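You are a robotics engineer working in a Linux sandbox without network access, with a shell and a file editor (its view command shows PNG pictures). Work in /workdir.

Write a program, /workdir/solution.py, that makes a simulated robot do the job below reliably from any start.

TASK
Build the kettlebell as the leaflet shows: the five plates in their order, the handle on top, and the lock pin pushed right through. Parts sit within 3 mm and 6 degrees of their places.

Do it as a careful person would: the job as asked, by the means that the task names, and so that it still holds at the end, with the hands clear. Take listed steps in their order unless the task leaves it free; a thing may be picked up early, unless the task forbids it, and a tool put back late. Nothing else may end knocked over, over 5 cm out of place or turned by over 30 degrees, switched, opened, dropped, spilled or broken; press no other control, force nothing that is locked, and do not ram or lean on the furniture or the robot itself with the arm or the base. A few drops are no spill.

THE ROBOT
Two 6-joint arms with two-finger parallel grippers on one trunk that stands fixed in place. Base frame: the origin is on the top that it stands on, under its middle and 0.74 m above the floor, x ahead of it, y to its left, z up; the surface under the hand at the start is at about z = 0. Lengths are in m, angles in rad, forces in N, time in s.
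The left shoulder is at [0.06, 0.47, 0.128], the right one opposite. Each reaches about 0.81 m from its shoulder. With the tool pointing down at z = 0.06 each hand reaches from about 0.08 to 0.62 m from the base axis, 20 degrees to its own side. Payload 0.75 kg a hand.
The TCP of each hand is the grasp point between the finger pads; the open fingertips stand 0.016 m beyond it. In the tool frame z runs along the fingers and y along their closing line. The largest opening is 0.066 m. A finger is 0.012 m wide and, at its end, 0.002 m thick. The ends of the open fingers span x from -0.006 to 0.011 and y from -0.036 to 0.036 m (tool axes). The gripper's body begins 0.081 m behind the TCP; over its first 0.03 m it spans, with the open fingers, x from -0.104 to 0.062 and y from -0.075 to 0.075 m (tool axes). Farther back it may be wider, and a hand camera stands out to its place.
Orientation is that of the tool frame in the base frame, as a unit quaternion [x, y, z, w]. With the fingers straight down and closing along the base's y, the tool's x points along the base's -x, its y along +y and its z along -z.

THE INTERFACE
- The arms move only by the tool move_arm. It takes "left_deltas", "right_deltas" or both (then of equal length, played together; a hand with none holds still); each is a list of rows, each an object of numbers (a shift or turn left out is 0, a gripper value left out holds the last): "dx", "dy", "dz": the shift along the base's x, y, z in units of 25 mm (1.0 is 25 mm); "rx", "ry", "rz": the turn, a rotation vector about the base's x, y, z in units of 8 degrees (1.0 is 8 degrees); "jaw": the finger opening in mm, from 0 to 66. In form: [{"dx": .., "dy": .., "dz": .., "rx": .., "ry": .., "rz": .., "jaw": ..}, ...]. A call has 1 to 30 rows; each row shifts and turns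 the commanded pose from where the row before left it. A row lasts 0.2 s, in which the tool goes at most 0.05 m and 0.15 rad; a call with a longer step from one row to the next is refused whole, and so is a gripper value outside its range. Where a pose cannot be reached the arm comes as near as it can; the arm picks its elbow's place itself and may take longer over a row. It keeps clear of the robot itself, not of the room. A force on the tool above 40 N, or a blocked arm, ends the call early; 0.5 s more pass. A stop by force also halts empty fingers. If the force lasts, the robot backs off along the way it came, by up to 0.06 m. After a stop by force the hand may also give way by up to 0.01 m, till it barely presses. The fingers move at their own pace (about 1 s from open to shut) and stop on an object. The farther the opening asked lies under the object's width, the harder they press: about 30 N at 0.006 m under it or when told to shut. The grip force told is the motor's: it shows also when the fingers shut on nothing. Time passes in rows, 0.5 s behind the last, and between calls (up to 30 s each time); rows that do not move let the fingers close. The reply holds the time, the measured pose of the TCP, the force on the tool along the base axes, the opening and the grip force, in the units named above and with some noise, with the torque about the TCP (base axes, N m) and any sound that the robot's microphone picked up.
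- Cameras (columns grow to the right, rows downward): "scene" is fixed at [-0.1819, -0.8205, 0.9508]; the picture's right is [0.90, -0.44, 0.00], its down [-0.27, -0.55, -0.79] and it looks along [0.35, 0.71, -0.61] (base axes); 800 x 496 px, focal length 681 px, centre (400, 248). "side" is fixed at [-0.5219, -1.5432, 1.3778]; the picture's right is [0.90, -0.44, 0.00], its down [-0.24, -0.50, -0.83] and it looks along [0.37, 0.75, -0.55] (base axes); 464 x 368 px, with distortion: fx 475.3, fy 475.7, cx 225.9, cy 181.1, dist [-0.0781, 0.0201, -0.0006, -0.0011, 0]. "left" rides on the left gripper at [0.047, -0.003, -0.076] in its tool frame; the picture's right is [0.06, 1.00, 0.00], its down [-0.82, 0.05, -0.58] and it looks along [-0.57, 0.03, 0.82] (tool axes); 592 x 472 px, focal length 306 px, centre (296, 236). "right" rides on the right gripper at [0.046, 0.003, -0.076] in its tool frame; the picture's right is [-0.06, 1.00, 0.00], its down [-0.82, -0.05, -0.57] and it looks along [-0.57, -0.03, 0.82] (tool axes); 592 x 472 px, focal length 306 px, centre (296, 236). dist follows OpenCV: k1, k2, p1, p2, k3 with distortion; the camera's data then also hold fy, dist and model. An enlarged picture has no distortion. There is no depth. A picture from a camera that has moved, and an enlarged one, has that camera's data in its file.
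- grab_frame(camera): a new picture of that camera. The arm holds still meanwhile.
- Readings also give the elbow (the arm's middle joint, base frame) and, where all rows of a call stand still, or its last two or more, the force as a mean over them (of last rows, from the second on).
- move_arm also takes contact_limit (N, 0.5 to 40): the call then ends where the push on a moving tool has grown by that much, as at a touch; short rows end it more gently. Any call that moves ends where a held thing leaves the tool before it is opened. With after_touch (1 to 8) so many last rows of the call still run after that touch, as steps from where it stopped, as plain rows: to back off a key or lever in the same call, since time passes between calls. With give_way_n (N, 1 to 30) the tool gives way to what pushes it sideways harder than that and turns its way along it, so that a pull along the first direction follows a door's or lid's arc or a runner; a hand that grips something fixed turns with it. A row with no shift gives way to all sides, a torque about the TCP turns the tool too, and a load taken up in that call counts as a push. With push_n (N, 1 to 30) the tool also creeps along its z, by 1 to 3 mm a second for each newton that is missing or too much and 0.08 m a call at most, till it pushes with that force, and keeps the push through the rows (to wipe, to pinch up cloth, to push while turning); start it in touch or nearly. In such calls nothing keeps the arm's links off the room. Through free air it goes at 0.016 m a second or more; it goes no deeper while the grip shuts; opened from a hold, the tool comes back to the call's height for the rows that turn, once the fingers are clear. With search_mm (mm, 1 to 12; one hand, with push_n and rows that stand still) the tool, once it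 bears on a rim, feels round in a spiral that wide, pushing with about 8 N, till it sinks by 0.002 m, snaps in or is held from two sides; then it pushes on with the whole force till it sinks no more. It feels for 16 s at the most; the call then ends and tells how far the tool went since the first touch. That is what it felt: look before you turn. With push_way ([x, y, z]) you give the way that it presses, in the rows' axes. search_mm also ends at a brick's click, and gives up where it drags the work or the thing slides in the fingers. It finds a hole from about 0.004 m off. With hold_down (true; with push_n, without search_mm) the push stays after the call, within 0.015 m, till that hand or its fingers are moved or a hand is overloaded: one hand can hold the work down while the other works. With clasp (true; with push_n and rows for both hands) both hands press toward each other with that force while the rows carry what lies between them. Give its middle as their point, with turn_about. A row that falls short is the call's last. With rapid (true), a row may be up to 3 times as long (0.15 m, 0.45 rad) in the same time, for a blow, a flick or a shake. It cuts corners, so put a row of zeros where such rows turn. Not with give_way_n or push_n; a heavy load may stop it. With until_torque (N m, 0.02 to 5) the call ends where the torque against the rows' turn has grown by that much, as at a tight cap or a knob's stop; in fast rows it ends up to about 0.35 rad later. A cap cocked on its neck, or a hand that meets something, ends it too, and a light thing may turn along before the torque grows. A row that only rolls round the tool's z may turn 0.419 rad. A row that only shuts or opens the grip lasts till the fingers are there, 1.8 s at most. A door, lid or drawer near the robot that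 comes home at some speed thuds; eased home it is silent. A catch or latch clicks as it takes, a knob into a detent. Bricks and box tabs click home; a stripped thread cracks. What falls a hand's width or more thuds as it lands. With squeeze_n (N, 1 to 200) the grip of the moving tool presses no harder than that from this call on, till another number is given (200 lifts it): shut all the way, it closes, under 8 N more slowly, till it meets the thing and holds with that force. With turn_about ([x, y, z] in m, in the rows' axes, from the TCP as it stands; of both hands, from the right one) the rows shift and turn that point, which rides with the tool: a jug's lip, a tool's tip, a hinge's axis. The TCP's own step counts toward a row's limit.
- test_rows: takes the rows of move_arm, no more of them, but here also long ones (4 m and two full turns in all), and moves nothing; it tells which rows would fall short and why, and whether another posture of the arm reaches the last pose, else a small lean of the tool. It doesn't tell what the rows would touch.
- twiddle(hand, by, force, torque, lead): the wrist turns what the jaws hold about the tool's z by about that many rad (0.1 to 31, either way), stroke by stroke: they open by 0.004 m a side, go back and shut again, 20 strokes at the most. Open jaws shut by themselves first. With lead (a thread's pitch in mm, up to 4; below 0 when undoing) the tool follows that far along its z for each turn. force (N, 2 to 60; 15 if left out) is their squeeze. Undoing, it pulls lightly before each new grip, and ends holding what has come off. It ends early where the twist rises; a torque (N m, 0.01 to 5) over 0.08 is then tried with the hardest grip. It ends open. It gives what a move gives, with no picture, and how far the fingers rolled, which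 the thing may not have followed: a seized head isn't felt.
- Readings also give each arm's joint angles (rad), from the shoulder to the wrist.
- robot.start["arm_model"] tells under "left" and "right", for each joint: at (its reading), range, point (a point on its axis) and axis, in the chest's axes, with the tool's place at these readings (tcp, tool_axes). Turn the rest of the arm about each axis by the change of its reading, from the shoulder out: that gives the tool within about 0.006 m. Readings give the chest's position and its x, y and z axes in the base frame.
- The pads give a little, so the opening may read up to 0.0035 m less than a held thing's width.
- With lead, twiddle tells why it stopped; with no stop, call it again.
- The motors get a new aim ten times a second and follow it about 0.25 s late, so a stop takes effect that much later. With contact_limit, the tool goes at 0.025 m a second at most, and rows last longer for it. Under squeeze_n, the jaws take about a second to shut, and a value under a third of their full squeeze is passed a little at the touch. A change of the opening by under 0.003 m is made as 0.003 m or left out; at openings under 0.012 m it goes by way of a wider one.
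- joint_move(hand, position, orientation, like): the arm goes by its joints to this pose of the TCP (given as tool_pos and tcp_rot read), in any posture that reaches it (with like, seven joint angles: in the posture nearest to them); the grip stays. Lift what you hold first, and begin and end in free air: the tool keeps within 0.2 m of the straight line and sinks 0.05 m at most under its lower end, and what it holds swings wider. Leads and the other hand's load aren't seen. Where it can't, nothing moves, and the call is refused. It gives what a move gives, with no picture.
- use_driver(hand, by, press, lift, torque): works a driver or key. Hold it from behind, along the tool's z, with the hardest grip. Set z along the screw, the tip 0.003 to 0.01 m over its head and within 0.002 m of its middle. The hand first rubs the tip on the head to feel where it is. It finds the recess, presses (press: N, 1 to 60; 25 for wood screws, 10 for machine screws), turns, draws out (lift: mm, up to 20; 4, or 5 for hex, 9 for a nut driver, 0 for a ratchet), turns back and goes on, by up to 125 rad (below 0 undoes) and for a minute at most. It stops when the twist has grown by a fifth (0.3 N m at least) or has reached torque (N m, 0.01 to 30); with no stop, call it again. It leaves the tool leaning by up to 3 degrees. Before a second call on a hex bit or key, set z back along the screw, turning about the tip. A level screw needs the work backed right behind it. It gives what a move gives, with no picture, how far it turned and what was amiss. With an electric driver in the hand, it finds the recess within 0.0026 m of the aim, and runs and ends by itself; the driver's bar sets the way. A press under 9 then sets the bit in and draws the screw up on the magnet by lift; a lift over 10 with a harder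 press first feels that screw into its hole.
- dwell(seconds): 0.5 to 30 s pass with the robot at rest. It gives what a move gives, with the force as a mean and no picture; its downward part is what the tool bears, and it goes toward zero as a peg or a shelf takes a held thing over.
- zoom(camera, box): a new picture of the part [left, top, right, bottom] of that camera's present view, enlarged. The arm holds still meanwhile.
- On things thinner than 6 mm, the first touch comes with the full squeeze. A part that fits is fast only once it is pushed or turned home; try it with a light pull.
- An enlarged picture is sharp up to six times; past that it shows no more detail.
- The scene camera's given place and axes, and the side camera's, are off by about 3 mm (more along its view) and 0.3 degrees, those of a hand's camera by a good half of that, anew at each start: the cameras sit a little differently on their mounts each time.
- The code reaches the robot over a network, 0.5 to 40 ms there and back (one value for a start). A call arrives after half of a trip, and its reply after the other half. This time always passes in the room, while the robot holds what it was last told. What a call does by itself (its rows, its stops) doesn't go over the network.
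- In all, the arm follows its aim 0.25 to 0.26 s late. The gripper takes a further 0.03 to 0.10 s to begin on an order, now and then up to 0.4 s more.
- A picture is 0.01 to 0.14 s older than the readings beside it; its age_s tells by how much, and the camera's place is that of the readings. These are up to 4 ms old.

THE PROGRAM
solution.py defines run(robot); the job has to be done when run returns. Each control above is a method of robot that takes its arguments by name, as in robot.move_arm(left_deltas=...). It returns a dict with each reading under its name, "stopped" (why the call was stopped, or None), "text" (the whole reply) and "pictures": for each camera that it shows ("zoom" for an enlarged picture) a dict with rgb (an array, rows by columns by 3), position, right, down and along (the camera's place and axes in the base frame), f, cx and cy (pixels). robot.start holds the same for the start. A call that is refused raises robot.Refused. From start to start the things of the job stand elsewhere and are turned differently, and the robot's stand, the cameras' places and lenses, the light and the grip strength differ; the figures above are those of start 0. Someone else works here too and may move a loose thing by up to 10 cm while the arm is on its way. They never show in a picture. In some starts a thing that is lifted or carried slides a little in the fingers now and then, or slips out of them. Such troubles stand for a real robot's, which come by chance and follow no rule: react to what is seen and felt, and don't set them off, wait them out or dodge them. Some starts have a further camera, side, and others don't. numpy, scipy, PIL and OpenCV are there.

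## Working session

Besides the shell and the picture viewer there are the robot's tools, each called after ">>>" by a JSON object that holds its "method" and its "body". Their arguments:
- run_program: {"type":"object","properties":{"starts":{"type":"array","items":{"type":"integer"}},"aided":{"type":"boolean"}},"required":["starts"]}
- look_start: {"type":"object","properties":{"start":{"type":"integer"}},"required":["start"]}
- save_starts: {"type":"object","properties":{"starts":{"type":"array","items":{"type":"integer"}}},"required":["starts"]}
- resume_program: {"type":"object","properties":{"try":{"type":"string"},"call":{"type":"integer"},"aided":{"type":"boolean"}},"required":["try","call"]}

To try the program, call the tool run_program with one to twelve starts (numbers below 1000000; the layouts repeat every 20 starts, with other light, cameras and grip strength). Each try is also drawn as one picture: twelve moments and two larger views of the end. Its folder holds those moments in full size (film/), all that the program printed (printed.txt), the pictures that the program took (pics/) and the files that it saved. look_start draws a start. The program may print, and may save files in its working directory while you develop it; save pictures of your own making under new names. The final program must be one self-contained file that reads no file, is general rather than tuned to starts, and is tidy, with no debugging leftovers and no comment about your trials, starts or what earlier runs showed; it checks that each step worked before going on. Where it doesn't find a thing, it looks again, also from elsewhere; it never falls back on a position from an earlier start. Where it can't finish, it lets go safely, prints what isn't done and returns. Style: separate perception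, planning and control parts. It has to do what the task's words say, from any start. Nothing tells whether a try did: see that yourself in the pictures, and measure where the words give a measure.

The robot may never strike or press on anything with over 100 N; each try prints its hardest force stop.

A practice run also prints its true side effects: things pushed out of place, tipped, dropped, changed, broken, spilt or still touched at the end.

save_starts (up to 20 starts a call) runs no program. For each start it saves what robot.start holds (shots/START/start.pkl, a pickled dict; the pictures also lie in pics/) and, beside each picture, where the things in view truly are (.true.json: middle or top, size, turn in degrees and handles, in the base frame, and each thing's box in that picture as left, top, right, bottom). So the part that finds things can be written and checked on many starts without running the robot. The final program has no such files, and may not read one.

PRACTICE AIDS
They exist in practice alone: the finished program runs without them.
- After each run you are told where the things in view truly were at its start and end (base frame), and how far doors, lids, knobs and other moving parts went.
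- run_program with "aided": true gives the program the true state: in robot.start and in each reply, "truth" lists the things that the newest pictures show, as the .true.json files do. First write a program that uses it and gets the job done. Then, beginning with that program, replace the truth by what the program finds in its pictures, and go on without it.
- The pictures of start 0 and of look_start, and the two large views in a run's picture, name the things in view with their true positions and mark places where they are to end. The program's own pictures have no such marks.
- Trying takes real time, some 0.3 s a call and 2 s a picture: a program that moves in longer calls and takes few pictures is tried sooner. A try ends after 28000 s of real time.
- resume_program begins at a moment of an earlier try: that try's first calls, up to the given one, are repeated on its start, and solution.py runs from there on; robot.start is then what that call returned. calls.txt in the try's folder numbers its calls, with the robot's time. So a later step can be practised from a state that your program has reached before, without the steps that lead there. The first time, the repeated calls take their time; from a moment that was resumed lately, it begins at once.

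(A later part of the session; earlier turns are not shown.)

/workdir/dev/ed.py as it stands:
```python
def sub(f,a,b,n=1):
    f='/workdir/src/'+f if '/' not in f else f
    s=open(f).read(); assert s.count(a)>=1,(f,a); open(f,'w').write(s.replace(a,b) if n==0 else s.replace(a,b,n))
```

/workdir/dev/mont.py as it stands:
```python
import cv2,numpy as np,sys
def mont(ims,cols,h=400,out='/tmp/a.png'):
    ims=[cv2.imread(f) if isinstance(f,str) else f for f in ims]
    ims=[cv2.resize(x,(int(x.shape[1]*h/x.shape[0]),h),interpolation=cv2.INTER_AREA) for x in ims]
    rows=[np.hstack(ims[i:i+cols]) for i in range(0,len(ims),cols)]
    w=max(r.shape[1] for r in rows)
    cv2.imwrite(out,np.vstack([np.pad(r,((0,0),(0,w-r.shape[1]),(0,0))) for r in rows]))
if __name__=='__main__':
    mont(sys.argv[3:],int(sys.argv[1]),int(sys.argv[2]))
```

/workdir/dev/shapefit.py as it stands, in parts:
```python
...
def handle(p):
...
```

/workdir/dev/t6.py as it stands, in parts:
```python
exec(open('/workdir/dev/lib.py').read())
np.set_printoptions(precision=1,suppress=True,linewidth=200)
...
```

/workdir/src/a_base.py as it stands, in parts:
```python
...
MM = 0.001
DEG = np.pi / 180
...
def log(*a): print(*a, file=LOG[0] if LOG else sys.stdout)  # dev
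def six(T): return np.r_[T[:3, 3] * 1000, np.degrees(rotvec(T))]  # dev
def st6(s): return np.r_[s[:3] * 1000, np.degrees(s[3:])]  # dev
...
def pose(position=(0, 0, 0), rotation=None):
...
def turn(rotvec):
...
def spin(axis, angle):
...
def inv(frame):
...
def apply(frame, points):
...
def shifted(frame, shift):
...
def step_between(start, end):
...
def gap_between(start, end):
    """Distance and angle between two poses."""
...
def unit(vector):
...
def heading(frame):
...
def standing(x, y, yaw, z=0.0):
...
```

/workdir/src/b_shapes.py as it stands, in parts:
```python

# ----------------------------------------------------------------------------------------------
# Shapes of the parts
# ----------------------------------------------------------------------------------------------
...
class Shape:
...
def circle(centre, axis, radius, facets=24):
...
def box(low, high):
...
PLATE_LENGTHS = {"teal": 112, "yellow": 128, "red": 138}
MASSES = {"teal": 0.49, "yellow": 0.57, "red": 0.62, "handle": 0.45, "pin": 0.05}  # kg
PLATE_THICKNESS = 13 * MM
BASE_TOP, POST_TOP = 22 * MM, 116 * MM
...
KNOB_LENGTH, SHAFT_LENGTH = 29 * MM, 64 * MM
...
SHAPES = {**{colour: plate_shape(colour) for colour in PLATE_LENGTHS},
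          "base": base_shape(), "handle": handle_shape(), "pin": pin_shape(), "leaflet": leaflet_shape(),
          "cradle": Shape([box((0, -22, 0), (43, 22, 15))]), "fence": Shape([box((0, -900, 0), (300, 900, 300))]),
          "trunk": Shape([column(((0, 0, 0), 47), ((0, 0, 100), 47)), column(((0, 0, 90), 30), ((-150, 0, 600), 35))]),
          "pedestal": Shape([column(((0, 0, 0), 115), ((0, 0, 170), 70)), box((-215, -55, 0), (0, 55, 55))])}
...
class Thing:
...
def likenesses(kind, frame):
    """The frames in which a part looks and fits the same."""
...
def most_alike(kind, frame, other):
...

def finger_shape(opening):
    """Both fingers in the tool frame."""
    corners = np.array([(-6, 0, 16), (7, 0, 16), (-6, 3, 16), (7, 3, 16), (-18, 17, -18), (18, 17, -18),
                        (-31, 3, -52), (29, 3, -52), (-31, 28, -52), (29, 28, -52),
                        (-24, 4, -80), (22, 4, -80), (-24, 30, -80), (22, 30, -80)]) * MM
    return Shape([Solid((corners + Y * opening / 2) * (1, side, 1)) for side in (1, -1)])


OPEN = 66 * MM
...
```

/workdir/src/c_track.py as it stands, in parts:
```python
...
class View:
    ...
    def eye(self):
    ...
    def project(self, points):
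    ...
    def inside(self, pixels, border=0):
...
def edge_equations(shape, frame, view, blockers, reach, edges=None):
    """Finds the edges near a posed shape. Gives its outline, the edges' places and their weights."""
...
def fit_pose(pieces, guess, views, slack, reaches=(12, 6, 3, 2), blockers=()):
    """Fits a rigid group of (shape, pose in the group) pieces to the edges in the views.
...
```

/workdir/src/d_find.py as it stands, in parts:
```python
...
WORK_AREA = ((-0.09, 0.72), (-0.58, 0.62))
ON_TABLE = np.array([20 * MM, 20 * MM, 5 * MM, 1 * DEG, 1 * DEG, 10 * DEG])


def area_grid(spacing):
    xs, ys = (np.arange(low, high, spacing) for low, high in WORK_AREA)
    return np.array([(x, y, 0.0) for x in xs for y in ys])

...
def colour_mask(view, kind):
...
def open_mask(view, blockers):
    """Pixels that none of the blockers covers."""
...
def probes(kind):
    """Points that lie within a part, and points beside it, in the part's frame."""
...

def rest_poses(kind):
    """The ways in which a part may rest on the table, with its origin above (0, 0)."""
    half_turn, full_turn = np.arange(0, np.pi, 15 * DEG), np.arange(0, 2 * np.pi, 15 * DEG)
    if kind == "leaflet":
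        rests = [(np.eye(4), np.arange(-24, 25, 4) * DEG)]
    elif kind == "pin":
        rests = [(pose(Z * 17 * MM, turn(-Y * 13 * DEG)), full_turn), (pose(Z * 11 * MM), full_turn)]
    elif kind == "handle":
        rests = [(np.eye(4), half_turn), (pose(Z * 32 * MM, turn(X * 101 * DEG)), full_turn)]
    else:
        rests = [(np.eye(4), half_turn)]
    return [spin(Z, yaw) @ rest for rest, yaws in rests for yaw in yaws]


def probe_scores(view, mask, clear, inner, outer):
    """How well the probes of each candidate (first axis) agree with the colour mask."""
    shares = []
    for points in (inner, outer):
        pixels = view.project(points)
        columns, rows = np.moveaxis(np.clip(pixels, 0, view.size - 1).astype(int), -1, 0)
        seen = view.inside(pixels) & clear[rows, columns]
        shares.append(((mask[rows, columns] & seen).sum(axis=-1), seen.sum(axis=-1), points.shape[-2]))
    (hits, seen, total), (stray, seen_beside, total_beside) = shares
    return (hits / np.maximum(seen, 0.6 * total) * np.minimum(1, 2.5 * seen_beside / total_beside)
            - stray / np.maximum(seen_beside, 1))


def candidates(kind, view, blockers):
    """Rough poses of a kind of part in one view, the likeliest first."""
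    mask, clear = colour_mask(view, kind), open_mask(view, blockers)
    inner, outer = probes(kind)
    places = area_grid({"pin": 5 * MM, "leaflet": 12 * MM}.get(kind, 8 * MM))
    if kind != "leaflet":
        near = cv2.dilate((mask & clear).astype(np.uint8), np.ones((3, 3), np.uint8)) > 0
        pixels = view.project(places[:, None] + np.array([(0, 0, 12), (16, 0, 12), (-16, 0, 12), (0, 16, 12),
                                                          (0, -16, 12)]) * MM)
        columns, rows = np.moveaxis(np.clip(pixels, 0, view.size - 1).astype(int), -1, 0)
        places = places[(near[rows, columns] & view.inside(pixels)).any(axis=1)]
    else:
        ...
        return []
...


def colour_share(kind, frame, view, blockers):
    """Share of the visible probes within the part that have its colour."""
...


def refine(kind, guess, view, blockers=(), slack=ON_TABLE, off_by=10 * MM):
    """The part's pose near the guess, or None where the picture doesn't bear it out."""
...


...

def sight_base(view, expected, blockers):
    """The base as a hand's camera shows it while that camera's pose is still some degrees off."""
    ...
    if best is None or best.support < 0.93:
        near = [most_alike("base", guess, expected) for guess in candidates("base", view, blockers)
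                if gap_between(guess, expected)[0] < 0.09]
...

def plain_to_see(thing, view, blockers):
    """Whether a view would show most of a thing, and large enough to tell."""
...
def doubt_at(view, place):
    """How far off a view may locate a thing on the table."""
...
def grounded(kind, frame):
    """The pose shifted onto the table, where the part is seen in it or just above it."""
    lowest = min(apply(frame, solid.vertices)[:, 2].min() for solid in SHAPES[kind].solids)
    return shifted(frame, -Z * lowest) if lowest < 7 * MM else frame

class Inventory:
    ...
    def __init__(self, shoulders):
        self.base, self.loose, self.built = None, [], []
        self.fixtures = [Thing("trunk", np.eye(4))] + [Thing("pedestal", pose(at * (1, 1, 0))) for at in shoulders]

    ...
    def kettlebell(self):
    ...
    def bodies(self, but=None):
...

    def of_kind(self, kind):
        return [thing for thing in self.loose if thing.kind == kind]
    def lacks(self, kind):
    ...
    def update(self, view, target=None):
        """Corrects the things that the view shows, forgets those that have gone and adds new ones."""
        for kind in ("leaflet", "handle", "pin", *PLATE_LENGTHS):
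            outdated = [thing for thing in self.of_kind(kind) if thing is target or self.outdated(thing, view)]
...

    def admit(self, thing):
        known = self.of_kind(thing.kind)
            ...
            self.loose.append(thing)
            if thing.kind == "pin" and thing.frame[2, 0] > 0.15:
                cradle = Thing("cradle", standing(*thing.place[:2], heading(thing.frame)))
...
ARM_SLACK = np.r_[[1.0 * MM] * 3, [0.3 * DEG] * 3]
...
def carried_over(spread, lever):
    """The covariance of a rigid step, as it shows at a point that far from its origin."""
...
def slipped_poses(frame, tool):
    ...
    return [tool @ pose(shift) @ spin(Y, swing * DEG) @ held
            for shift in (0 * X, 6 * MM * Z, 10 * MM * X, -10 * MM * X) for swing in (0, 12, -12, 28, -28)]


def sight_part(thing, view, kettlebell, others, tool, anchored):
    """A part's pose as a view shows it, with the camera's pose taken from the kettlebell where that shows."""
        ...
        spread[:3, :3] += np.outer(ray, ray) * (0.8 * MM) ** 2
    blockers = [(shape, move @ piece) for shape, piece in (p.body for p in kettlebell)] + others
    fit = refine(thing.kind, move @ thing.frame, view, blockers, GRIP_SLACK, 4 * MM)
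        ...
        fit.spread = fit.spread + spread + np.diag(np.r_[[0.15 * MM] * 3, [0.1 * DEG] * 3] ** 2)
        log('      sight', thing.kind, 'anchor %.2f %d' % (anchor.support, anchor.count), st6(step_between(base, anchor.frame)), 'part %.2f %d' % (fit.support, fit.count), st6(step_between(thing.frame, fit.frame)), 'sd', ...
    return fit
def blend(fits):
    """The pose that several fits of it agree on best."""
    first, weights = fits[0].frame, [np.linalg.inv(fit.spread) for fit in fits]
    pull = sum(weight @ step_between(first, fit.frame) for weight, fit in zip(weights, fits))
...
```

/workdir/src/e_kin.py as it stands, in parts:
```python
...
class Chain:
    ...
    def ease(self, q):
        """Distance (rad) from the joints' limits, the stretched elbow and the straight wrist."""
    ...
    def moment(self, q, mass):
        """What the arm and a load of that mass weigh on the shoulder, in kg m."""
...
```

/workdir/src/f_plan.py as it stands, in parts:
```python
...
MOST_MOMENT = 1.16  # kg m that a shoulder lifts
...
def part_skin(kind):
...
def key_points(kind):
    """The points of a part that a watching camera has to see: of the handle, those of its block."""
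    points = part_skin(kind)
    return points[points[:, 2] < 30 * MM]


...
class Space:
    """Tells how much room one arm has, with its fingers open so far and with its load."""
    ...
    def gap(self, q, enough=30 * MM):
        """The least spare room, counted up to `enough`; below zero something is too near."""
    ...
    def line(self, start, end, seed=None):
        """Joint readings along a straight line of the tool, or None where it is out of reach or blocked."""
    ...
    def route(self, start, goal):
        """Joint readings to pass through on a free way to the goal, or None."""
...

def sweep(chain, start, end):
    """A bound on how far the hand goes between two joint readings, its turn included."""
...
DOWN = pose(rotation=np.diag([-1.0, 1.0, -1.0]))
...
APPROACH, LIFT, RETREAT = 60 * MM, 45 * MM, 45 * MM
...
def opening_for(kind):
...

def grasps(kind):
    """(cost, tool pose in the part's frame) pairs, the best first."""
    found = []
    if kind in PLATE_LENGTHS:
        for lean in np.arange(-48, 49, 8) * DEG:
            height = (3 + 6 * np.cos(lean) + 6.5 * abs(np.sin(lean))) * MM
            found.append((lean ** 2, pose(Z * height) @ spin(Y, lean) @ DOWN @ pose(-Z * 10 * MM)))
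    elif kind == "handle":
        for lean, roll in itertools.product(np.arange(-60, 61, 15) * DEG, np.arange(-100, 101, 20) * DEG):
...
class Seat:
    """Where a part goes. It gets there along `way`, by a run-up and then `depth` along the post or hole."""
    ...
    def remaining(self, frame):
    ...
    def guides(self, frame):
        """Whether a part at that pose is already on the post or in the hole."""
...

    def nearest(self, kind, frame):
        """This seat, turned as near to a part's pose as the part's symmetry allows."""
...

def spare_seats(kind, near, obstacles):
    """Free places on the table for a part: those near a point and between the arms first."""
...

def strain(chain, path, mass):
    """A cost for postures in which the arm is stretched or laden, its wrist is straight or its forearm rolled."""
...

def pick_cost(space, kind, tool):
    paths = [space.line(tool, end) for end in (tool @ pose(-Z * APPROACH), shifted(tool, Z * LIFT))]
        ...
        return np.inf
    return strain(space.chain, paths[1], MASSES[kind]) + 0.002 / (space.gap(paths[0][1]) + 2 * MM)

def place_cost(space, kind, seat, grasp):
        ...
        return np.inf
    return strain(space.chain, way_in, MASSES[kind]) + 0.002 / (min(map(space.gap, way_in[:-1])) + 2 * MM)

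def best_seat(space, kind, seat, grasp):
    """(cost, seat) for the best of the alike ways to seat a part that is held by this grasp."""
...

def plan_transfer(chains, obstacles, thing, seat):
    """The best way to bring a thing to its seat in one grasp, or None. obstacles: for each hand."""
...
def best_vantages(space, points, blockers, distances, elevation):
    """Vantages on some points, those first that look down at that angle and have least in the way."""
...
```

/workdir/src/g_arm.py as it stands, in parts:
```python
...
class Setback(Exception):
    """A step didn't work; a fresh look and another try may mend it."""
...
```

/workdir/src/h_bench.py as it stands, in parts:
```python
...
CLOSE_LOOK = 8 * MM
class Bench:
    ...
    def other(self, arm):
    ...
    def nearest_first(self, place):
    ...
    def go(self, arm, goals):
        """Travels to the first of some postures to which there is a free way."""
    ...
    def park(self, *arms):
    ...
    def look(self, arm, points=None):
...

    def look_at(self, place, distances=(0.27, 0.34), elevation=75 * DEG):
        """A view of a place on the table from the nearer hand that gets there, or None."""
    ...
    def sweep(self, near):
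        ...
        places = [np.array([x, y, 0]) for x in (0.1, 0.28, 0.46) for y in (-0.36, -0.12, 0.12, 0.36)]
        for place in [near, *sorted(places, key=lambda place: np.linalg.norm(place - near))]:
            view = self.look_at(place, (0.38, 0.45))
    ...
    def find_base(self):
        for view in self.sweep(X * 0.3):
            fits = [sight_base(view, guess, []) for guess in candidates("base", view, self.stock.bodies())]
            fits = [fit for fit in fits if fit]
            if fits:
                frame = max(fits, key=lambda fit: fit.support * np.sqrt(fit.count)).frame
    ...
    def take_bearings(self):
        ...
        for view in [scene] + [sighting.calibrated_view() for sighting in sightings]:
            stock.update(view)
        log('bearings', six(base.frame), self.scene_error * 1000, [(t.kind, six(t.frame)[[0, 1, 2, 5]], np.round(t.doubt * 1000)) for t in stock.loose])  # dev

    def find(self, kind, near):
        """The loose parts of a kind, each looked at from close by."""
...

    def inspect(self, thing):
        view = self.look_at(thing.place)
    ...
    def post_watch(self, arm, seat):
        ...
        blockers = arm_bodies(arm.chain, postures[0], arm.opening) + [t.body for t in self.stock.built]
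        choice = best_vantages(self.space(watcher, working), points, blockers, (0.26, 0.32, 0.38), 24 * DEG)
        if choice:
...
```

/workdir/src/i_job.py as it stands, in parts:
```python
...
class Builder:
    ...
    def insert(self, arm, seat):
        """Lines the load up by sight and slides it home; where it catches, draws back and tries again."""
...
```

View /tmp/a.png

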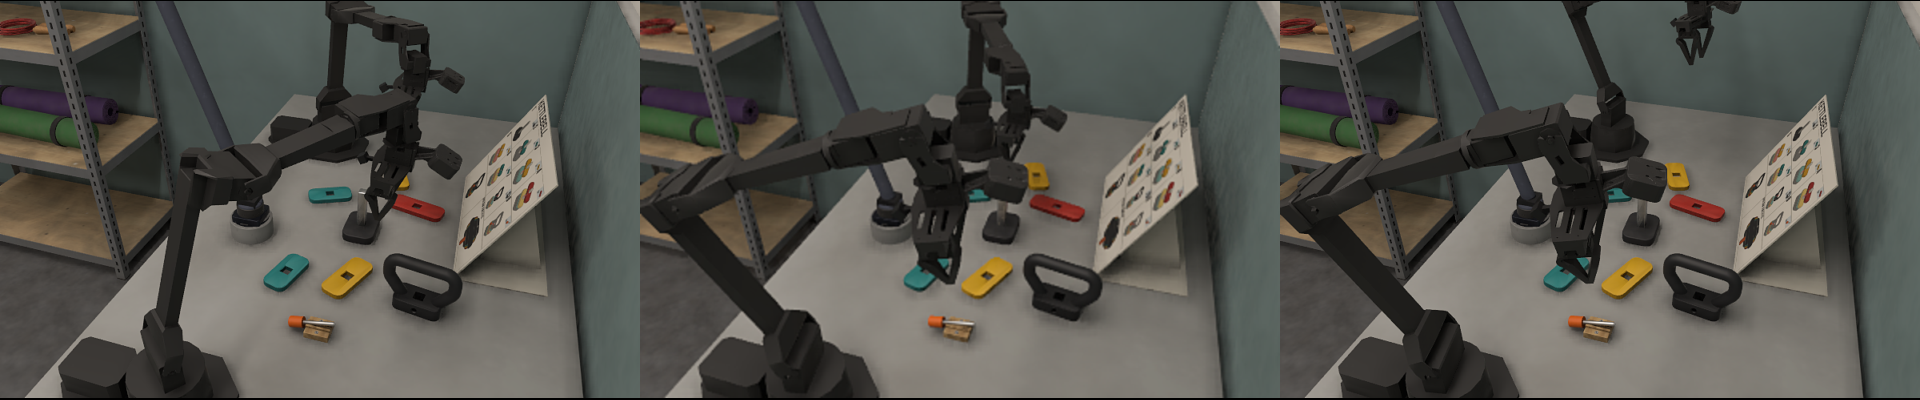

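```bash
cd /workdir && python3 - <<'E'
import cv2,numpy as np
ims=[cv2.imread(f'runs/022_start8/film/{n}.png') for n in('00_0s','10_257s','11_279s')]
print(ims[0].shape); s=ims[0].shape[1]/640
c=[cv2.resize(i[int(185*s):int(260*s),int(325*s):int(400*s)],(400,400),interpolation=cv2.INTER_CUBIC) for i in ims]
a=np.hstack(c); a=(255*(a/255)**.6).astype(np.uint8); a[::50]=255; cv2.imwrite('/tmp/a.png',a)
E
```

```text
(400, 640, 3)
```

View /tmp/a.png

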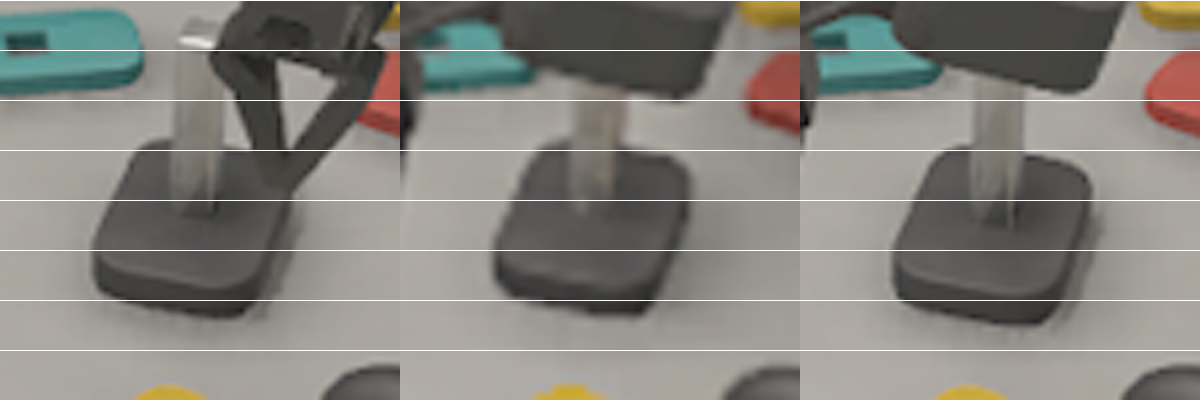

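```bash
cd /workdir && ls runs/021_start6/pics/*.png | tail -n 8; python3 dev/mont.py 3 380 $(ls runs/021_start6/pics/*.png | tail -n 6)
```

```text
runs/021_start6/pics/378_right.png
runs/021_start6/pics/381_right.png
runs/021_start6/pics/388_right.png
runs/021_start6/pics/389_zoom.png
runs/021_start6/pics/393_right.png
runs/021_start6/pics/394_zoom.png
runs/021_start6/pics/412_right.png
runs/021_start6/pics/413_zoom.png
```

View /tmp/a.png

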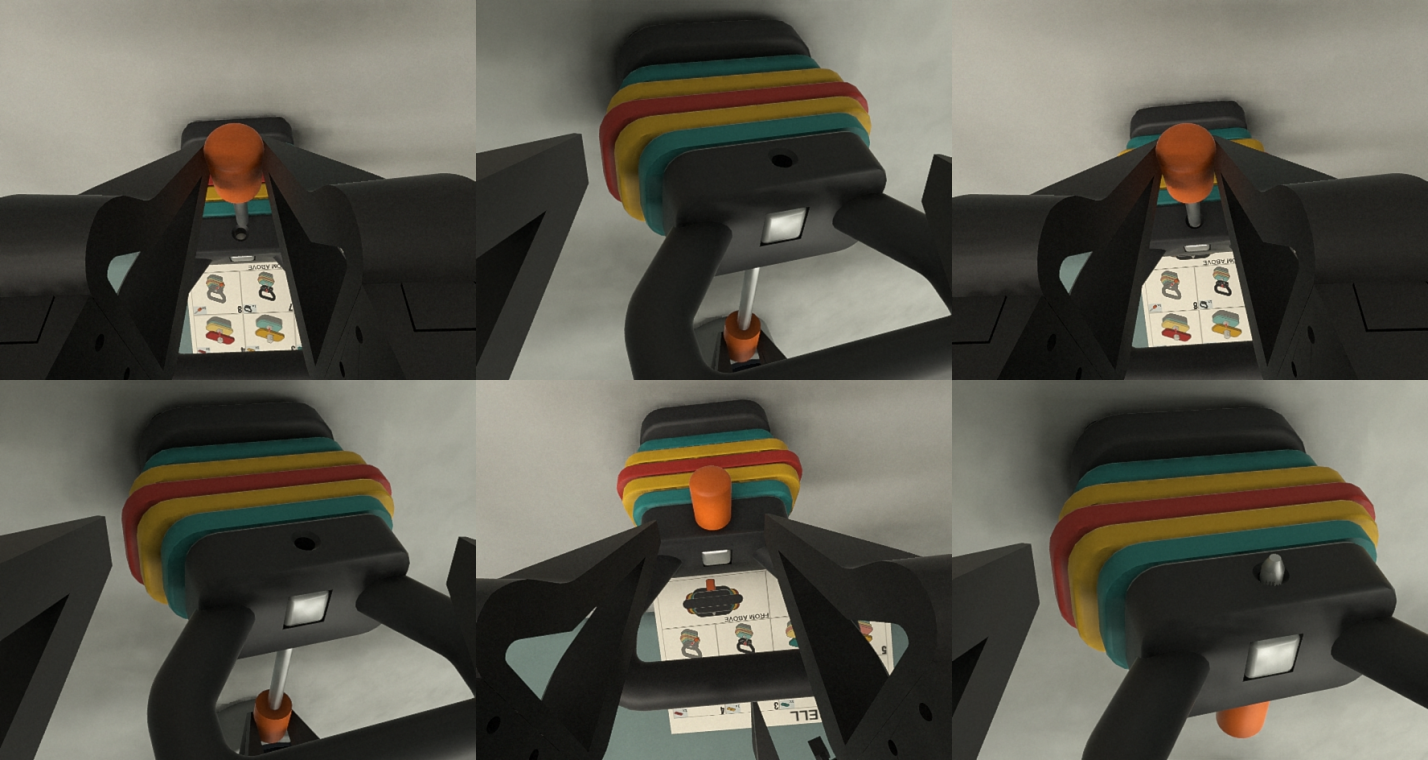

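```bash
cd /workdir && cp -r src /tmp/src_021 && cat > /tmp/e.py <<'E'
import sys; sys.path.insert(0,'/workdir/dev')
from ed import sub
def between(f,a,b,new):
    f='/workdir/src/'+f; s=open(f).read(); i=s.index(a); j=s.index(b,i) if b else len(s); open(f,'w').write(s[:i]+new+s[j:])

# shapes
sub('b_shapes.py','''def finger_shape(opening):''','''def lowest(kind, frame):
    return min(apply(frame, solid.vertices)[:, 2].min() for solid in SHAPES[kind].solids)


def stance(kind, roll=0, pitch=0):
    """A part tipped by these angles (degrees) and resting on the table, with its origin above (0, 0)."""
    frame = spin(Y, pitch * DEG) @ spin(X, roll * DEG)
    return shifted(frame, -Z * lowest(kind, frame))


def usual_stance(kind):
    """How a thing is laid out: upright, and the pin with its tip raised by the cradle."""
    return stance(kind, pitch=-13) if kind == "pin" else np.eye(4)


def odd_stances(kind):
    """How a part may lie after a fall, also propped on other things."""
    tips = {"pin": [(0, 7), (0, -30), (0, 30)],
            "handle": [(101, 0), (85, 0), (117, 0), (0, 117), (18, 0), (0, 14)]}
    plate = [(0, 0), (14, 0), (28, 0), (50, 0), (90, 0), (0, 9), (0, 20), (0, 38), (0, 60)]
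    return [stance(kind, roll, pitch) for roll, pitch in tips.get(kind, plate)]


def finger_shape(opening):''')
sub('b_shapes.py','''"fence": Shape([box((0, -900, 0), (300, 900, 300))]),''','''"fence": Shape([box((0, -900, 0), (300, 900, 270))]),''')

# finding
sub('d_find.py','''10 * DEG])


def area_grid''','''10 * DEG])
TUMBLED = np.array([20 * MM, 20 * MM, 12 * MM, 10 * DEG, 10 * DEG, 10 * DEG])
ALL_ROUND = np.arange(0, 360, 15) * DEG


def area_grid''')
between('d_find.py','def rest_poses(kind):','def probe_scores','')
between('d_find.py','def candidates(','def colour_share','''def candidates(kind, rest, view, blockers):
    """Rough poses of a kind of part that rests in a certain way, the likeliest first."""
    mask, clear = colour_mask(view, kind), open_mask(view, blockers)
    inner, outer = probes(kind)
    places = area_grid({"pin": 5 * MM, "leaflet": 12 * MM}.get(kind, 8 * MM))
    if kind == "leaflet":
        places, yaws = places[places[:, 0] > 0.25], np.arange(-24, 25, 4) * DEG
    else:
        near = cv2.dilate((mask & clear).astype(np.uint8), np.ones((3, 3), np.uint8)) > 0
        spots = Z * apply(rest, SHAPES[kind].solids[0].middle) + np.array([0 * X, X, -X, Y, -Y]) * 16 * MM
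        pixels = view.project(places[:, None] + spots)
        columns, rows = np.moveaxis(np.clip(pixels, 0, view.size - 1).astype(int), -1, 0)
        places, yaws = places[(near[rows, columns] & view.inside(pixels)).any(axis=1)], ALL_ROUND
    if len(places) == 0:
        return []
    rests = [spin(Z, yaw) @ rest for yaw in yaws]
    scores = np.array([probe_scores(view, mask, clear, places[:, None] + apply(turned, inner),
                                    places[:, None] + apply(turned, outer)) for turned in rests])
    found = []
    while len(found) < 4 and scores.max() > 0.45:
        yaw, place = np.unravel_index(scores.argmax(), scores.shape)
        found.append(shifted(rests[yaw], places[place]))
        scores[:, np.linalg.norm(places - places[place], axis=1) < 0.04] = 0
    return found


''')
between('d_find.py','def refine(','def sight_base','''def reaches_for(view, place, off_by):
    """Shrinking distances (pixels) within which to seek the edges of a thing that may be so far off."""
    reach = np.clip(off_by * view.f / np.linalg.norm(place - view.eye), 5, 40)
    return np.round(np.geomspace(reach, 2, 2 + int(np.log2(reach))))


def refine(kind, guess, view, blockers=(), slack=ON_TABLE, off_by=10 * MM):
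    """The part's pose near the guess, or None where the picture doesn't bear it out."""
    fit = fit_pose([(SHAPES[kind], np.eye(4))], guess, [view], slack, reaches_for(view, guess[:3, 3], off_by), blockers)
    enough = fit.support > (0.5 if kind == "leaflet" else 0.65) and fit.count >= 20
    return fit if enough and colour_share(kind, fit.frame, view, blockers) > 0.7 else None


def pin_guesses(frame, view, blockers):
    """The knob alone doesn't tell where the pin points: the turns about it that meet the most edges."""
    def edge_share(guess):
        weights = edge_equations(SHAPES["pin"], guess, view, blockers, 5)[2]
        return weights.sum() / max(len(weights), 1)
    knob = pose(apply(frame, -X * KNOB_LENGTH / 2))
    return sorted((knob @ spin(Z, yaw) @ inv(knob) @ frame for yaw in ALL_ROUND), key=edge_share)[-6:]


def best_fit(kind, guesses, view, blockers, **options):
    fits = [refine(kind, guess, view, blockers, **options) for guess in guesses]
    return max(filter(None, fits), key=lambda fit: fit.support, default=None)


def detect(kind, view, blockers, known=(), odd_rests=()):
    """All parts of a kind that one view shows, the best seen first. known: poses to try as well."""
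    guesses = candidates(kind, usual_stance(kind), view, blockers)
    guesses += [guess for rest in odd_rests for guess in candidates(kind, rest, view, [])]
    groups = [pin_guesses(guess, view, blockers) if kind == "pin" else [guess] for guess in guesses]
    fits = [best_fit(kind, group, view, blockers, slack=TUMBLED if odd_rests else ON_TABLE)
            for group in groups + [[guess] for guess in known]]
    return sorted(filter(None, fits), key=lambda fit: -fit.support ** 2 * np.sqrt(fit.count))


''')
sub('d_find.py','''in candidates("base", view, blockers)''','''in candidates("base", np.eye(4), view, blockers)''')
sub('d_find.py','''def plain_to_see(''','''def pieces_of(things, base):
    return [(SHAPES[thing.kind], inv(base) @ thing.frame) for thing in things]


def sight_kettlebell(views, kettlebell, blockers):
    """The pose of the base with the parts that are on it, wherever it stands now; or None."""
    base, top = kettlebell[0].frame, kettlebell[-1]
    tops = [most_alike(top.kind, guess, top.frame)
            for view in views for guess in candidates(top.kind, pose(Z * top.place), view, [])]
    fits = [fit_pose(pieces_of(kettlebell, base), guess @ inv(top.frame) @ base, views, ON_TABLE,
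                     reaches_for(views[0], guess[:3, 3], 10 * MM), blockers) for guess in [top.frame, *tops]]
    log('    kettlebell', [(st6(step_between(base, f.frame)), round(f.support, 2), f.count) for f in fits])  # dev
    best = max(fits, key=lambda fit: fit.support ** 2 * np.sqrt(fit.count))
    return standing(*best.frame[:2, 3], heading(best.frame)) if best.support > 0.7 and best.count > 40 else None


def plain_to_see(''')
sub('d_find.py','''    lowest = min(apply(frame, solid.vertices)[:, 2].min() for solid in SHAPES[kind].solids)
    return shifted(frame, -Z * lowest) if lowest < 7 * MM else frame''','''    height = lowest(kind, frame)
    return shifted(frame, -Z * height) if height < 7 * MM else frame''')
sub('d_find.py','''        self.fixtures = [Thing("trunk"''','''        self.tumbled = None  # the kind of a part that may have fallen
        self.hideouts = []   # poses on the kettlebell in which that part may have stayed
        self.fixtures = [Thing("trunk"''')
sub('d_find.py','''    def of_kind(self, kind):''','''    def move_kettlebell(self, base):
        move = base @ inv(self.base.frame)
        for thing in self.kettlebell:
            thing.frame = move @ thing.frame

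    def of_kind(self, kind):''')
between('d_find.py','''        for kind in ("leaflet", "handle", "pin", *PLATE_LENGTHS):''','''    def admit(''','''        for kind in sorted(("leaflet", "handle", "pin", *PLATE_LENGTHS), key=lambda kind: kind != self.tumbled):
            outdated = [thing for thing in self.of_kind(kind) if thing is target or self.outdated(thing, view)]
            self.loose = [thing for thing in self.loose if thing not in outdated]
            known, odd_rests = [thing.frame for thing in outdated], []
            if kind == self.tumbled:
                known += self.hideouts
                odd_rests = odd_stances(kind) + [pose(Z * (BASE_TOP + len(self.built) * PLATE_THICKNESS))]
            for fit in detect(kind, view, self.bodies(), known, odd_rests) if self.lacks(kind) else ():
                self.admit(Thing(kind, grounded(kind, fit.frame), doubt_at(view, fit.frame[:3, 3])))

''')
sub('d_find.py','''            if thing.kind == "pin" and thing.frame[2, 0] > 0.15:''','''            if thing.kind == "pin" and self.tumbled != "pin":''')
between('d_find.py','def sight_part(','    blockers = [(shape, move','''def sight_anchor(view, kettlebell, blockers):
    """Where a view shows the base and, once it is on, the handle."""
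    base = kettlebell[0].frame
    plates = [piece for piece in kettlebell if piece.kind in PLATE_LENGTHS]
    return fit_pose(pieces_of([piece for piece in kettlebell if piece not in plates], base), base, [view],
                    2 * ARM_SLACK, reaches_for(view, base[:3, 3], 3 * MM), [*(p.body for p in plates), *blockers])


def sight_part(thing, view, anchor, kettlebell, others, tool):
    """A part's pose as a view shows it, with the camera's pose taken from the anchor where that shows well."""
    base = kettlebell[0].frame
    move, spread = np.eye(4), np.diag(ARM_SLACK ** 2)
    if anchor and anchor.support > 0.8 and anchor.count > 80:
        ray = unit(thing.place - view.eye)
        move, spread = anchor.frame @ inv(base), carried_over(anchor.spread, thing.place - base[:3, 3])
        spread[:3, :3] += np.outer(ray, ray) * (0.8 * MM) ** 2
''')
sub('d_find.py',"""'anchor %.2f %d' % (anchor.support, anchor.count), st6(step_between(base, anchor.frame)), ""","""anchor and 'anchor %.2f %d %s' % (anchor.support, anchor.count, st6(step_between(base, anchor.frame))), """)
sub('d_find.py','for swing in (0, 12, -12, 28, -28)]','for swing in (0, 12, -12, 28, -28, 48, -48)]')

# planning
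sub('f_plan.py','''    """The points of a part that a watching camera has to see: of the handle, those of its block."""
    points = part_skin(kind)
    return points[points[:, 2] < 30 * MM]
''','''    """The points of a part that a watching camera has to see: of the handle its block, of the pin its shaft."""
    points = part_skin(kind)
    return points[points[:, 0] > 20 * MM] if kind == "pin" else points[points[:, 2] < 30 * MM]


def clearance(kind, frame, obstacles):
    """How far a part at that pose is from the nearest of some (shape, pose) pairs."""
    return min(solid.distance(apply(inv(place) @ frame, part_skin(kind))).min()
               for shape, place in obstacles for solid in shape.solids)
''')
sub('f_plan.py','''def grasps(kind):
    """(cost, tool pose in the part's frame) pairs, the best first."""
    found = []
    if kind in PLATE_LENGTHS:
        for lean in np.arange(-48, 49, 8) * DEG:
            height = (3 + 6 * np.cos(lean) + 6.5 * abs(np.sin(lean))) * MM
            found.append((lean ** 2, pose(Z * height) @ spin(Y, lean) @ DOWN @ pose(-Z * 10 * MM)))
''','''def plate_grasp(lean):
    height = (3 + 6 * np.cos(lean) + 6.5 * abs(np.sin(lean))) * MM
    return pose(Z * height) @ spin(Y, lean) @ DOWN @ pose(-Z * 10 * MM)


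def drag_grasps():
    """(cost, tool pose) pairs that hold a plate well enough to drag it: also off its middle or askew."""
    askew = ((0, 0), (6, 2.5), (-6, 2.5), (12, 0), (-12, 0))
    return [((lean * DEG) ** 2 + (along / 80) ** 2 + (roll / 20) ** 2,
             pose(np.array([along, 0, rise]) * MM) @ spin(X, roll * DEG) @ plate_grasp(lean * DEG))
            for along, lean, (roll, rise) in itertools.product((0, -35, 35), range(-45, 46, 15), askew)]


def grasps(kind):
    """(cost, tool pose in the part's frame) pairs, the best first."""
    found = []
    if kind in PLATE_LENGTHS:
        found = [(lean ** 2, plate_grasp(lean)) for lean in np.arange(-48, 49, 8) * DEG]
''')
sub('f_plan.py','''    def nearest(self, kind, frame):''','''    def holds(self, kind, frame):
        """Whether a part at that pose is home."""
        distance, angle = gap_between(self.nearest(kind, frame).frame, frame)
        return abs(self.remaining(frame)) < 2.3 * MM and distance < 3.5 * MM and angle < 5.5 * DEG

    def nearest(self, kind, frame):''')
between('f_plan.py','def spare_seats(','def strain(','''def spare_seats(kind, rest, near, obstacles):
    """Free places on the table for a part that rests in a certain way: near a point and between the arms first."""
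    places = [np.array([x, y, 0]) for x in np.arange(0.14, 0.5, 0.03) for y in np.arange(-0.36, 0.37, 0.03)]
    for place in sorted(places, key=lambda place: np.linalg.norm(place - near) + 2 * abs(place[1])):
        for yaw in np.array([0, 90, 45, -45]) * DEG:
            frame = standing(*place[:2], yaw) @ rest
            if clearance(kind, frame, obstacles) > 30 * MM:
                yield Seat(frame, -Z, 0.0, LIFT)


def table_stance(kind):
    return stance(kind, pitch=7 if kind == "pin" else 0)


@dataclass
class Transfer:
    """A way for one hand to take a part and put it on a seat, or to drag it."""
    hand: str
    thing: Thing
    source: np.ndarray  # the part's frame where it lies
    grasp: np.ndarray   # the tool in that frame
    cost: float
    seat: Seat = None
    pull: np.ndarray = None


''')
between('f_plan.py','def plan_transfer(','''# ----------------------------------------------------------------------------------------------
# Planning: where to look''','''def best_pick(space, thing, grasp):
    """(cost, frame) for the best of the alike ways to pick a thing up by this grasp."""
    picks = [(pick_cost(space, thing.kind, frame @ grasp), frame) for frame in likenesses(thing.kind, thing.frame)]
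    return min(picks, key=lambda pair: pair[0])


def spaces_round(thing, chains, obstacles):
    return {hand: Space(chain, obstacles[hand] + [thing.body], opening_for(thing.kind)) for hand, chain in chains.items()}


def plan_transfer(chains, obstacles, thing, seat):
    """The best way to bring a thing to its seat in one grasp, or None. obstacles: for each hand."""
    best = Transfer("", thing, thing.frame, np.eye(4), np.inf)
    for hand, at_source in spaces_round(thing, chains, obstacles).items():
        at_seat = Space(chains[hand], obstacles[hand], opening_for(thing.kind))
        for cost, grasp in grasps(thing.kind):
            if cost >= best.cost:
                break
            picking, source = best_pick(at_source, thing, grasp)
            if cost + picking < best.cost:
                placing, target = best_seat(at_seat, thing.kind, seat, grasp)
                if cost + picking + placing < best.cost:
                    best = Transfer(hand, thing, source, grasp, cost + picking + placing, target)
    return best if np.isfinite(best.cost) else None


def lifting_cost(chains, obstacles, thing):
    return min(cost + best_pick(space, thing, grasp)[0]
               for space in spaces_round(thing, chains, obstacles).values() for cost, grasp in grasps(thing.kind))


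def plan_relay(chains, obstacles, thing, seat):
    """A transfer to a free place from which another grasp or the other hand gets the thing to its seat."""
    if np.isinf(lifting_cost(chains, obstacles, thing)):
        return None
    around, relays = [body for bodies in obstacles.values() for body in bodies], []
    for spare in itertools.islice(spare_seats(thing.kind, table_stance(thing.kind), thing.place, around), 0, 150, 3):
        onward = plan_transfer(chains, obstacles, Thing(thing.kind, spare.frame), seat)
        first = onward and plan_transfer(chains, obstacles, thing, spare)
        if first:
            relays.append(replace(first, cost=first.cost + onward.cost))
        if len(relays) == 6:
            break
    return min(relays, key=lambda relay: relay.cost, default=None)


def free_pulls(thing, obstacles):
    """Shifts along the table, the shortest first, that take a part clear of things and not into any."""
    least = min(clearance(thing.kind, thing.frame, obstacles), 5 * MM) - 1.5 * MM
    for length, way in itertools.product(np.arange(30, 151, 20) * MM, ALL_ROUND):
        pull = turn(Z * way) @ X * length
        gaps = [clearance(thing.kind, shifted(thing.frame, pull * share), obstacles) for share in np.linspace(0, 1, 7)]
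        if min(gaps) > least and gaps[-1] > 10 * MM:
            yield pull


def plan_drag(chains, obstacles, thing, seat):
    """A pull along the table that brings a plate to where a hand lifts it with ease, or None."""
    if thing.kind not in PLATE_LENGTHS or seat.guides(thing.frame):
        return None
    holds = []
    for (hand, space), (cost, grasp), source in itertools.product(
            spaces_round(thing, chains, obstacles).items(), drag_grasps(), likenesses(thing.kind, thing.frame)):
        path = space.line(source @ grasp, source @ grasp @ pose(-Z * APPROACH))
        if path is not None:
            cost += strain(space.chain, path, None) + 0.002 / (space.gap(path[1]) + 2 * MM)
            holds.append(Transfer(hand, thing, source, grasp, cost))
    best = Transfer("", thing, thing.frame, np.eye(4), np.inf)
    for pull in free_pulls(thing, obstacles["left"] + obstacles["right"]) if holds else ():
        cost = 5 * np.linalg.norm(pull)
        cost += lifting_cost(chains, obstacles, Thing(thing.kind, standing(*(thing.place + pull)[:2], heading(thing.frame))))
        for hold in sorted(holds, key=lambda hold: hold.cost):
            if cost + hold.cost >= best.cost:
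                break
            space = Space(chains[hold.hand], obstacles[hold.hand], OPEN)
            end = shifted(hold.source @ hold.grasp, pull)
            if space.line(hold.source @ hold.grasp, end) and space.line(end, end @ pose(-Z * RETREAT)):
                best = replace(hold, cost=cost + hold.cost, pull=pull)
    return best if np.isfinite(best.cost) else None


''')
between('f_plan.py','def strain(','def pick_cost','''def awkwardness(chain, path):
    """A cost for postures in which the arm is stretched, its wrist is straight or its forearm rolled."""
    return max(0.02 / (chain.ease(q) + 0.05) + 0.05 * q[3] ** 2 + 3 * max(0.0, 1.1 - q[2]) ** 2 for q in path)


def strain(chain, path, kind):
    """The cost of carrying a part through these postures; infinite where the shoulder can't lift it."""
    spare = MOST_MOMENT - max(chain.moment(q, MASSES[kind]) for q in (path[0], path[-1]))
    return awkwardness(chain, path) + 40 * max(0.0, 0.1 - spare) ** 2 if spare > 0 else np.inf


''')
sub('f_plan.py','paths[1], MASSES[kind])','paths[1], kind)')
sub('f_plan.py','way_in, MASSES[kind])','way_in, kind)')
sub('f_plan.py','strain(space.chain, path, None)','awkwardness(space.chain, path)')

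# bench
between('h_bench.py','    def look_at(','    def sweep(','''    def aim(self, arm, points, distances, elevation, blockers, keep_clear=()):
        """Takes a free hand's camera to where it sees some points. Tells if it got there."""
        if arm.load is not None:
            return False
        space = self.space(arm, keep_clear)
        for q in best_vantages(space, points, blockers, distances, elevation)[:5]:
            if self.space(arm).route(arm.q, q):
                self.go(arm, [q])
                return True
        return False

    def look_at(self, place, distances=(0.27, 0.34)):
        """A view down on a place from the nearer hand that gets there, or None."""
        points = place + circle(Z * 15 * MM, Z, 30 * MM, 8)
        for arm in self.nearest_first(place):
            self.park(self.other(arm))
            if self.aim(arm, points, distances, 75 * DEG, [thing.body for thing in self.stock.kettlebell]):
                return self.look(arm)
        return None

    def look_from_the_side(self, points):
        """Views of some points on the kettlebell, one from each free hand."""
        views = []
        for arm in self.arms.values():
            self.park(self.other(arm))
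            if self.aim(arm, points, (0.26, 0.32), 35 * DEG, self.stock.bodies()):
                views.append(self.look(arm))
        return views

''')
sub('h_bench.py','for place in [near, *sorted','for place in [near * (1, 1, 0), *sorted')
sub('h_bench.py','''            fits = [sight_base(view, guess, []) for guess in candidates("base", view, self.stock.bodies())]
            fits = [fit for fit in fits if fit]
''','''            guesses = candidates("base", np.eye(4), view, self.stock.bodies())
            fits = list(filter(None, (sight_base(view, guess, []) for guess in guesses)))
''')
sub('h_bench.py','''            stock.update(view)
        log('bearings\'''','''            stock.update(view)
        if not stock.of_kind("leaflet"):
            stock.loose.append(Thing("fence", pose(X * (base.place[0] + 0.29))))
        log('bearings\'''')
between('h_bench.py','    def find(self','    def inspect(','''    def find_kettlebell(self):
        """Looks where the kettlebell stands now: it may have been pushed or moved."""
        stock = self.stock
        for view in self.sweep(stock.base.place):
            base = sight_kettlebell([view], stock.kettlebell, [])
            if base is None:
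                continue
            known = stock.base.frame
            stock.move_kettlebell(base)
            views = self.look_from_the_side(apply(base, part_skin("base")))
            base = sight_kettlebell(views, stock.kettlebell, []) if views else None
            moved = base is not None and np.any(np.array(gap_between(known, base)) > (1.5 * MM, 1 * DEG))
            stock.move_kettlebell(base if moved else known)
            if base is not None:
                return views
        raise Setback("the kettlebell is nowhere to be seen")

    def find(self, kind, near):
        """The loose parts of a kind, each looked at from close by."""
        stock, views = self.stock, self.sweep(near)
        for looks in itertools.count():
            for thing in stock.of_kind(kind):
                if thing.doubt > CLOSE_LOOK and thing in stock.loose:
                    self.inspect(thing)
            if stock.of_kind(kind) and (not stock.lacks(kind) or looks > 4):
                return stock.of_kind(kind)
            view = next(views, None)
            if view is None:
                raise Setback(f"the {kind} part is nowhere to be seen")
            stock.update(view)
            log('  sweep', [(t.kind, six(t.frame)) for t in self.stock.of_kind(kind)])  # dev

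''')
between('h_bench.py','        choice = best_vantages(self.space(watcher',None,'''        self.aim(watcher, points, (0.26, 0.32, 0.38), 24 * DEG, blockers, working)

    def sight(self, thing, view, anchored=True, tool=None):
        stock = self.stock
        others = [other.body for other in stock.loose if other is not thing]
        anchor = sight_anchor(view, stock.kettlebell, [thing.body, *others]) if anchored else None
        if anchor and anchor.count > 80 * anchor.support > 0:
            if anchor.support < 0.4 or gap_between(anchor.frame, stock.base.frame)[0] > 4 * MM:
                raise Setback("the kettlebell isn't where it was")
        return sight_part(thing, view, anchor, stock.kettlebell, others, tool)

    def gauge(self, thing, arm, watched=True):
        """The pose of a part in or just before a hand, from its own camera and the watching one; or None."""
        tool = arm.tool if arm.load else None
        fits = [self.sight(thing, self.look(arm), watched, tool)]
        if watched:
            guess = Thing(thing.kind, fits[0].frame if fits[0] else thing.frame)
            points = np.vstack([apply(t.frame, part_skin(t.kind)) for t in (guess, self.stock.base)])
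            fits.append(self.sight(guess, self.look(self.other(arm), points), True, tool))
        return blend(fits)
''')
sub('d_find.py','''    """The pose that several fits of it agree on best."""
''','''    """The pose that several fits of it agree on best, or None if all of them failed."""
    fits = [fit for fit in fits if fit]
    if not fits:
        return None
''')
E
python3 /tmp/e.py && grep -n "others = \[" -r src
```

```text
src/c_track.py:170:            others = [(s, frame @ p) for i, (s, p) in enumerate(pieces) if i != index]
src/h_bench.py:197:        others = [other.body for other in stock.loose if other is not thing]
```

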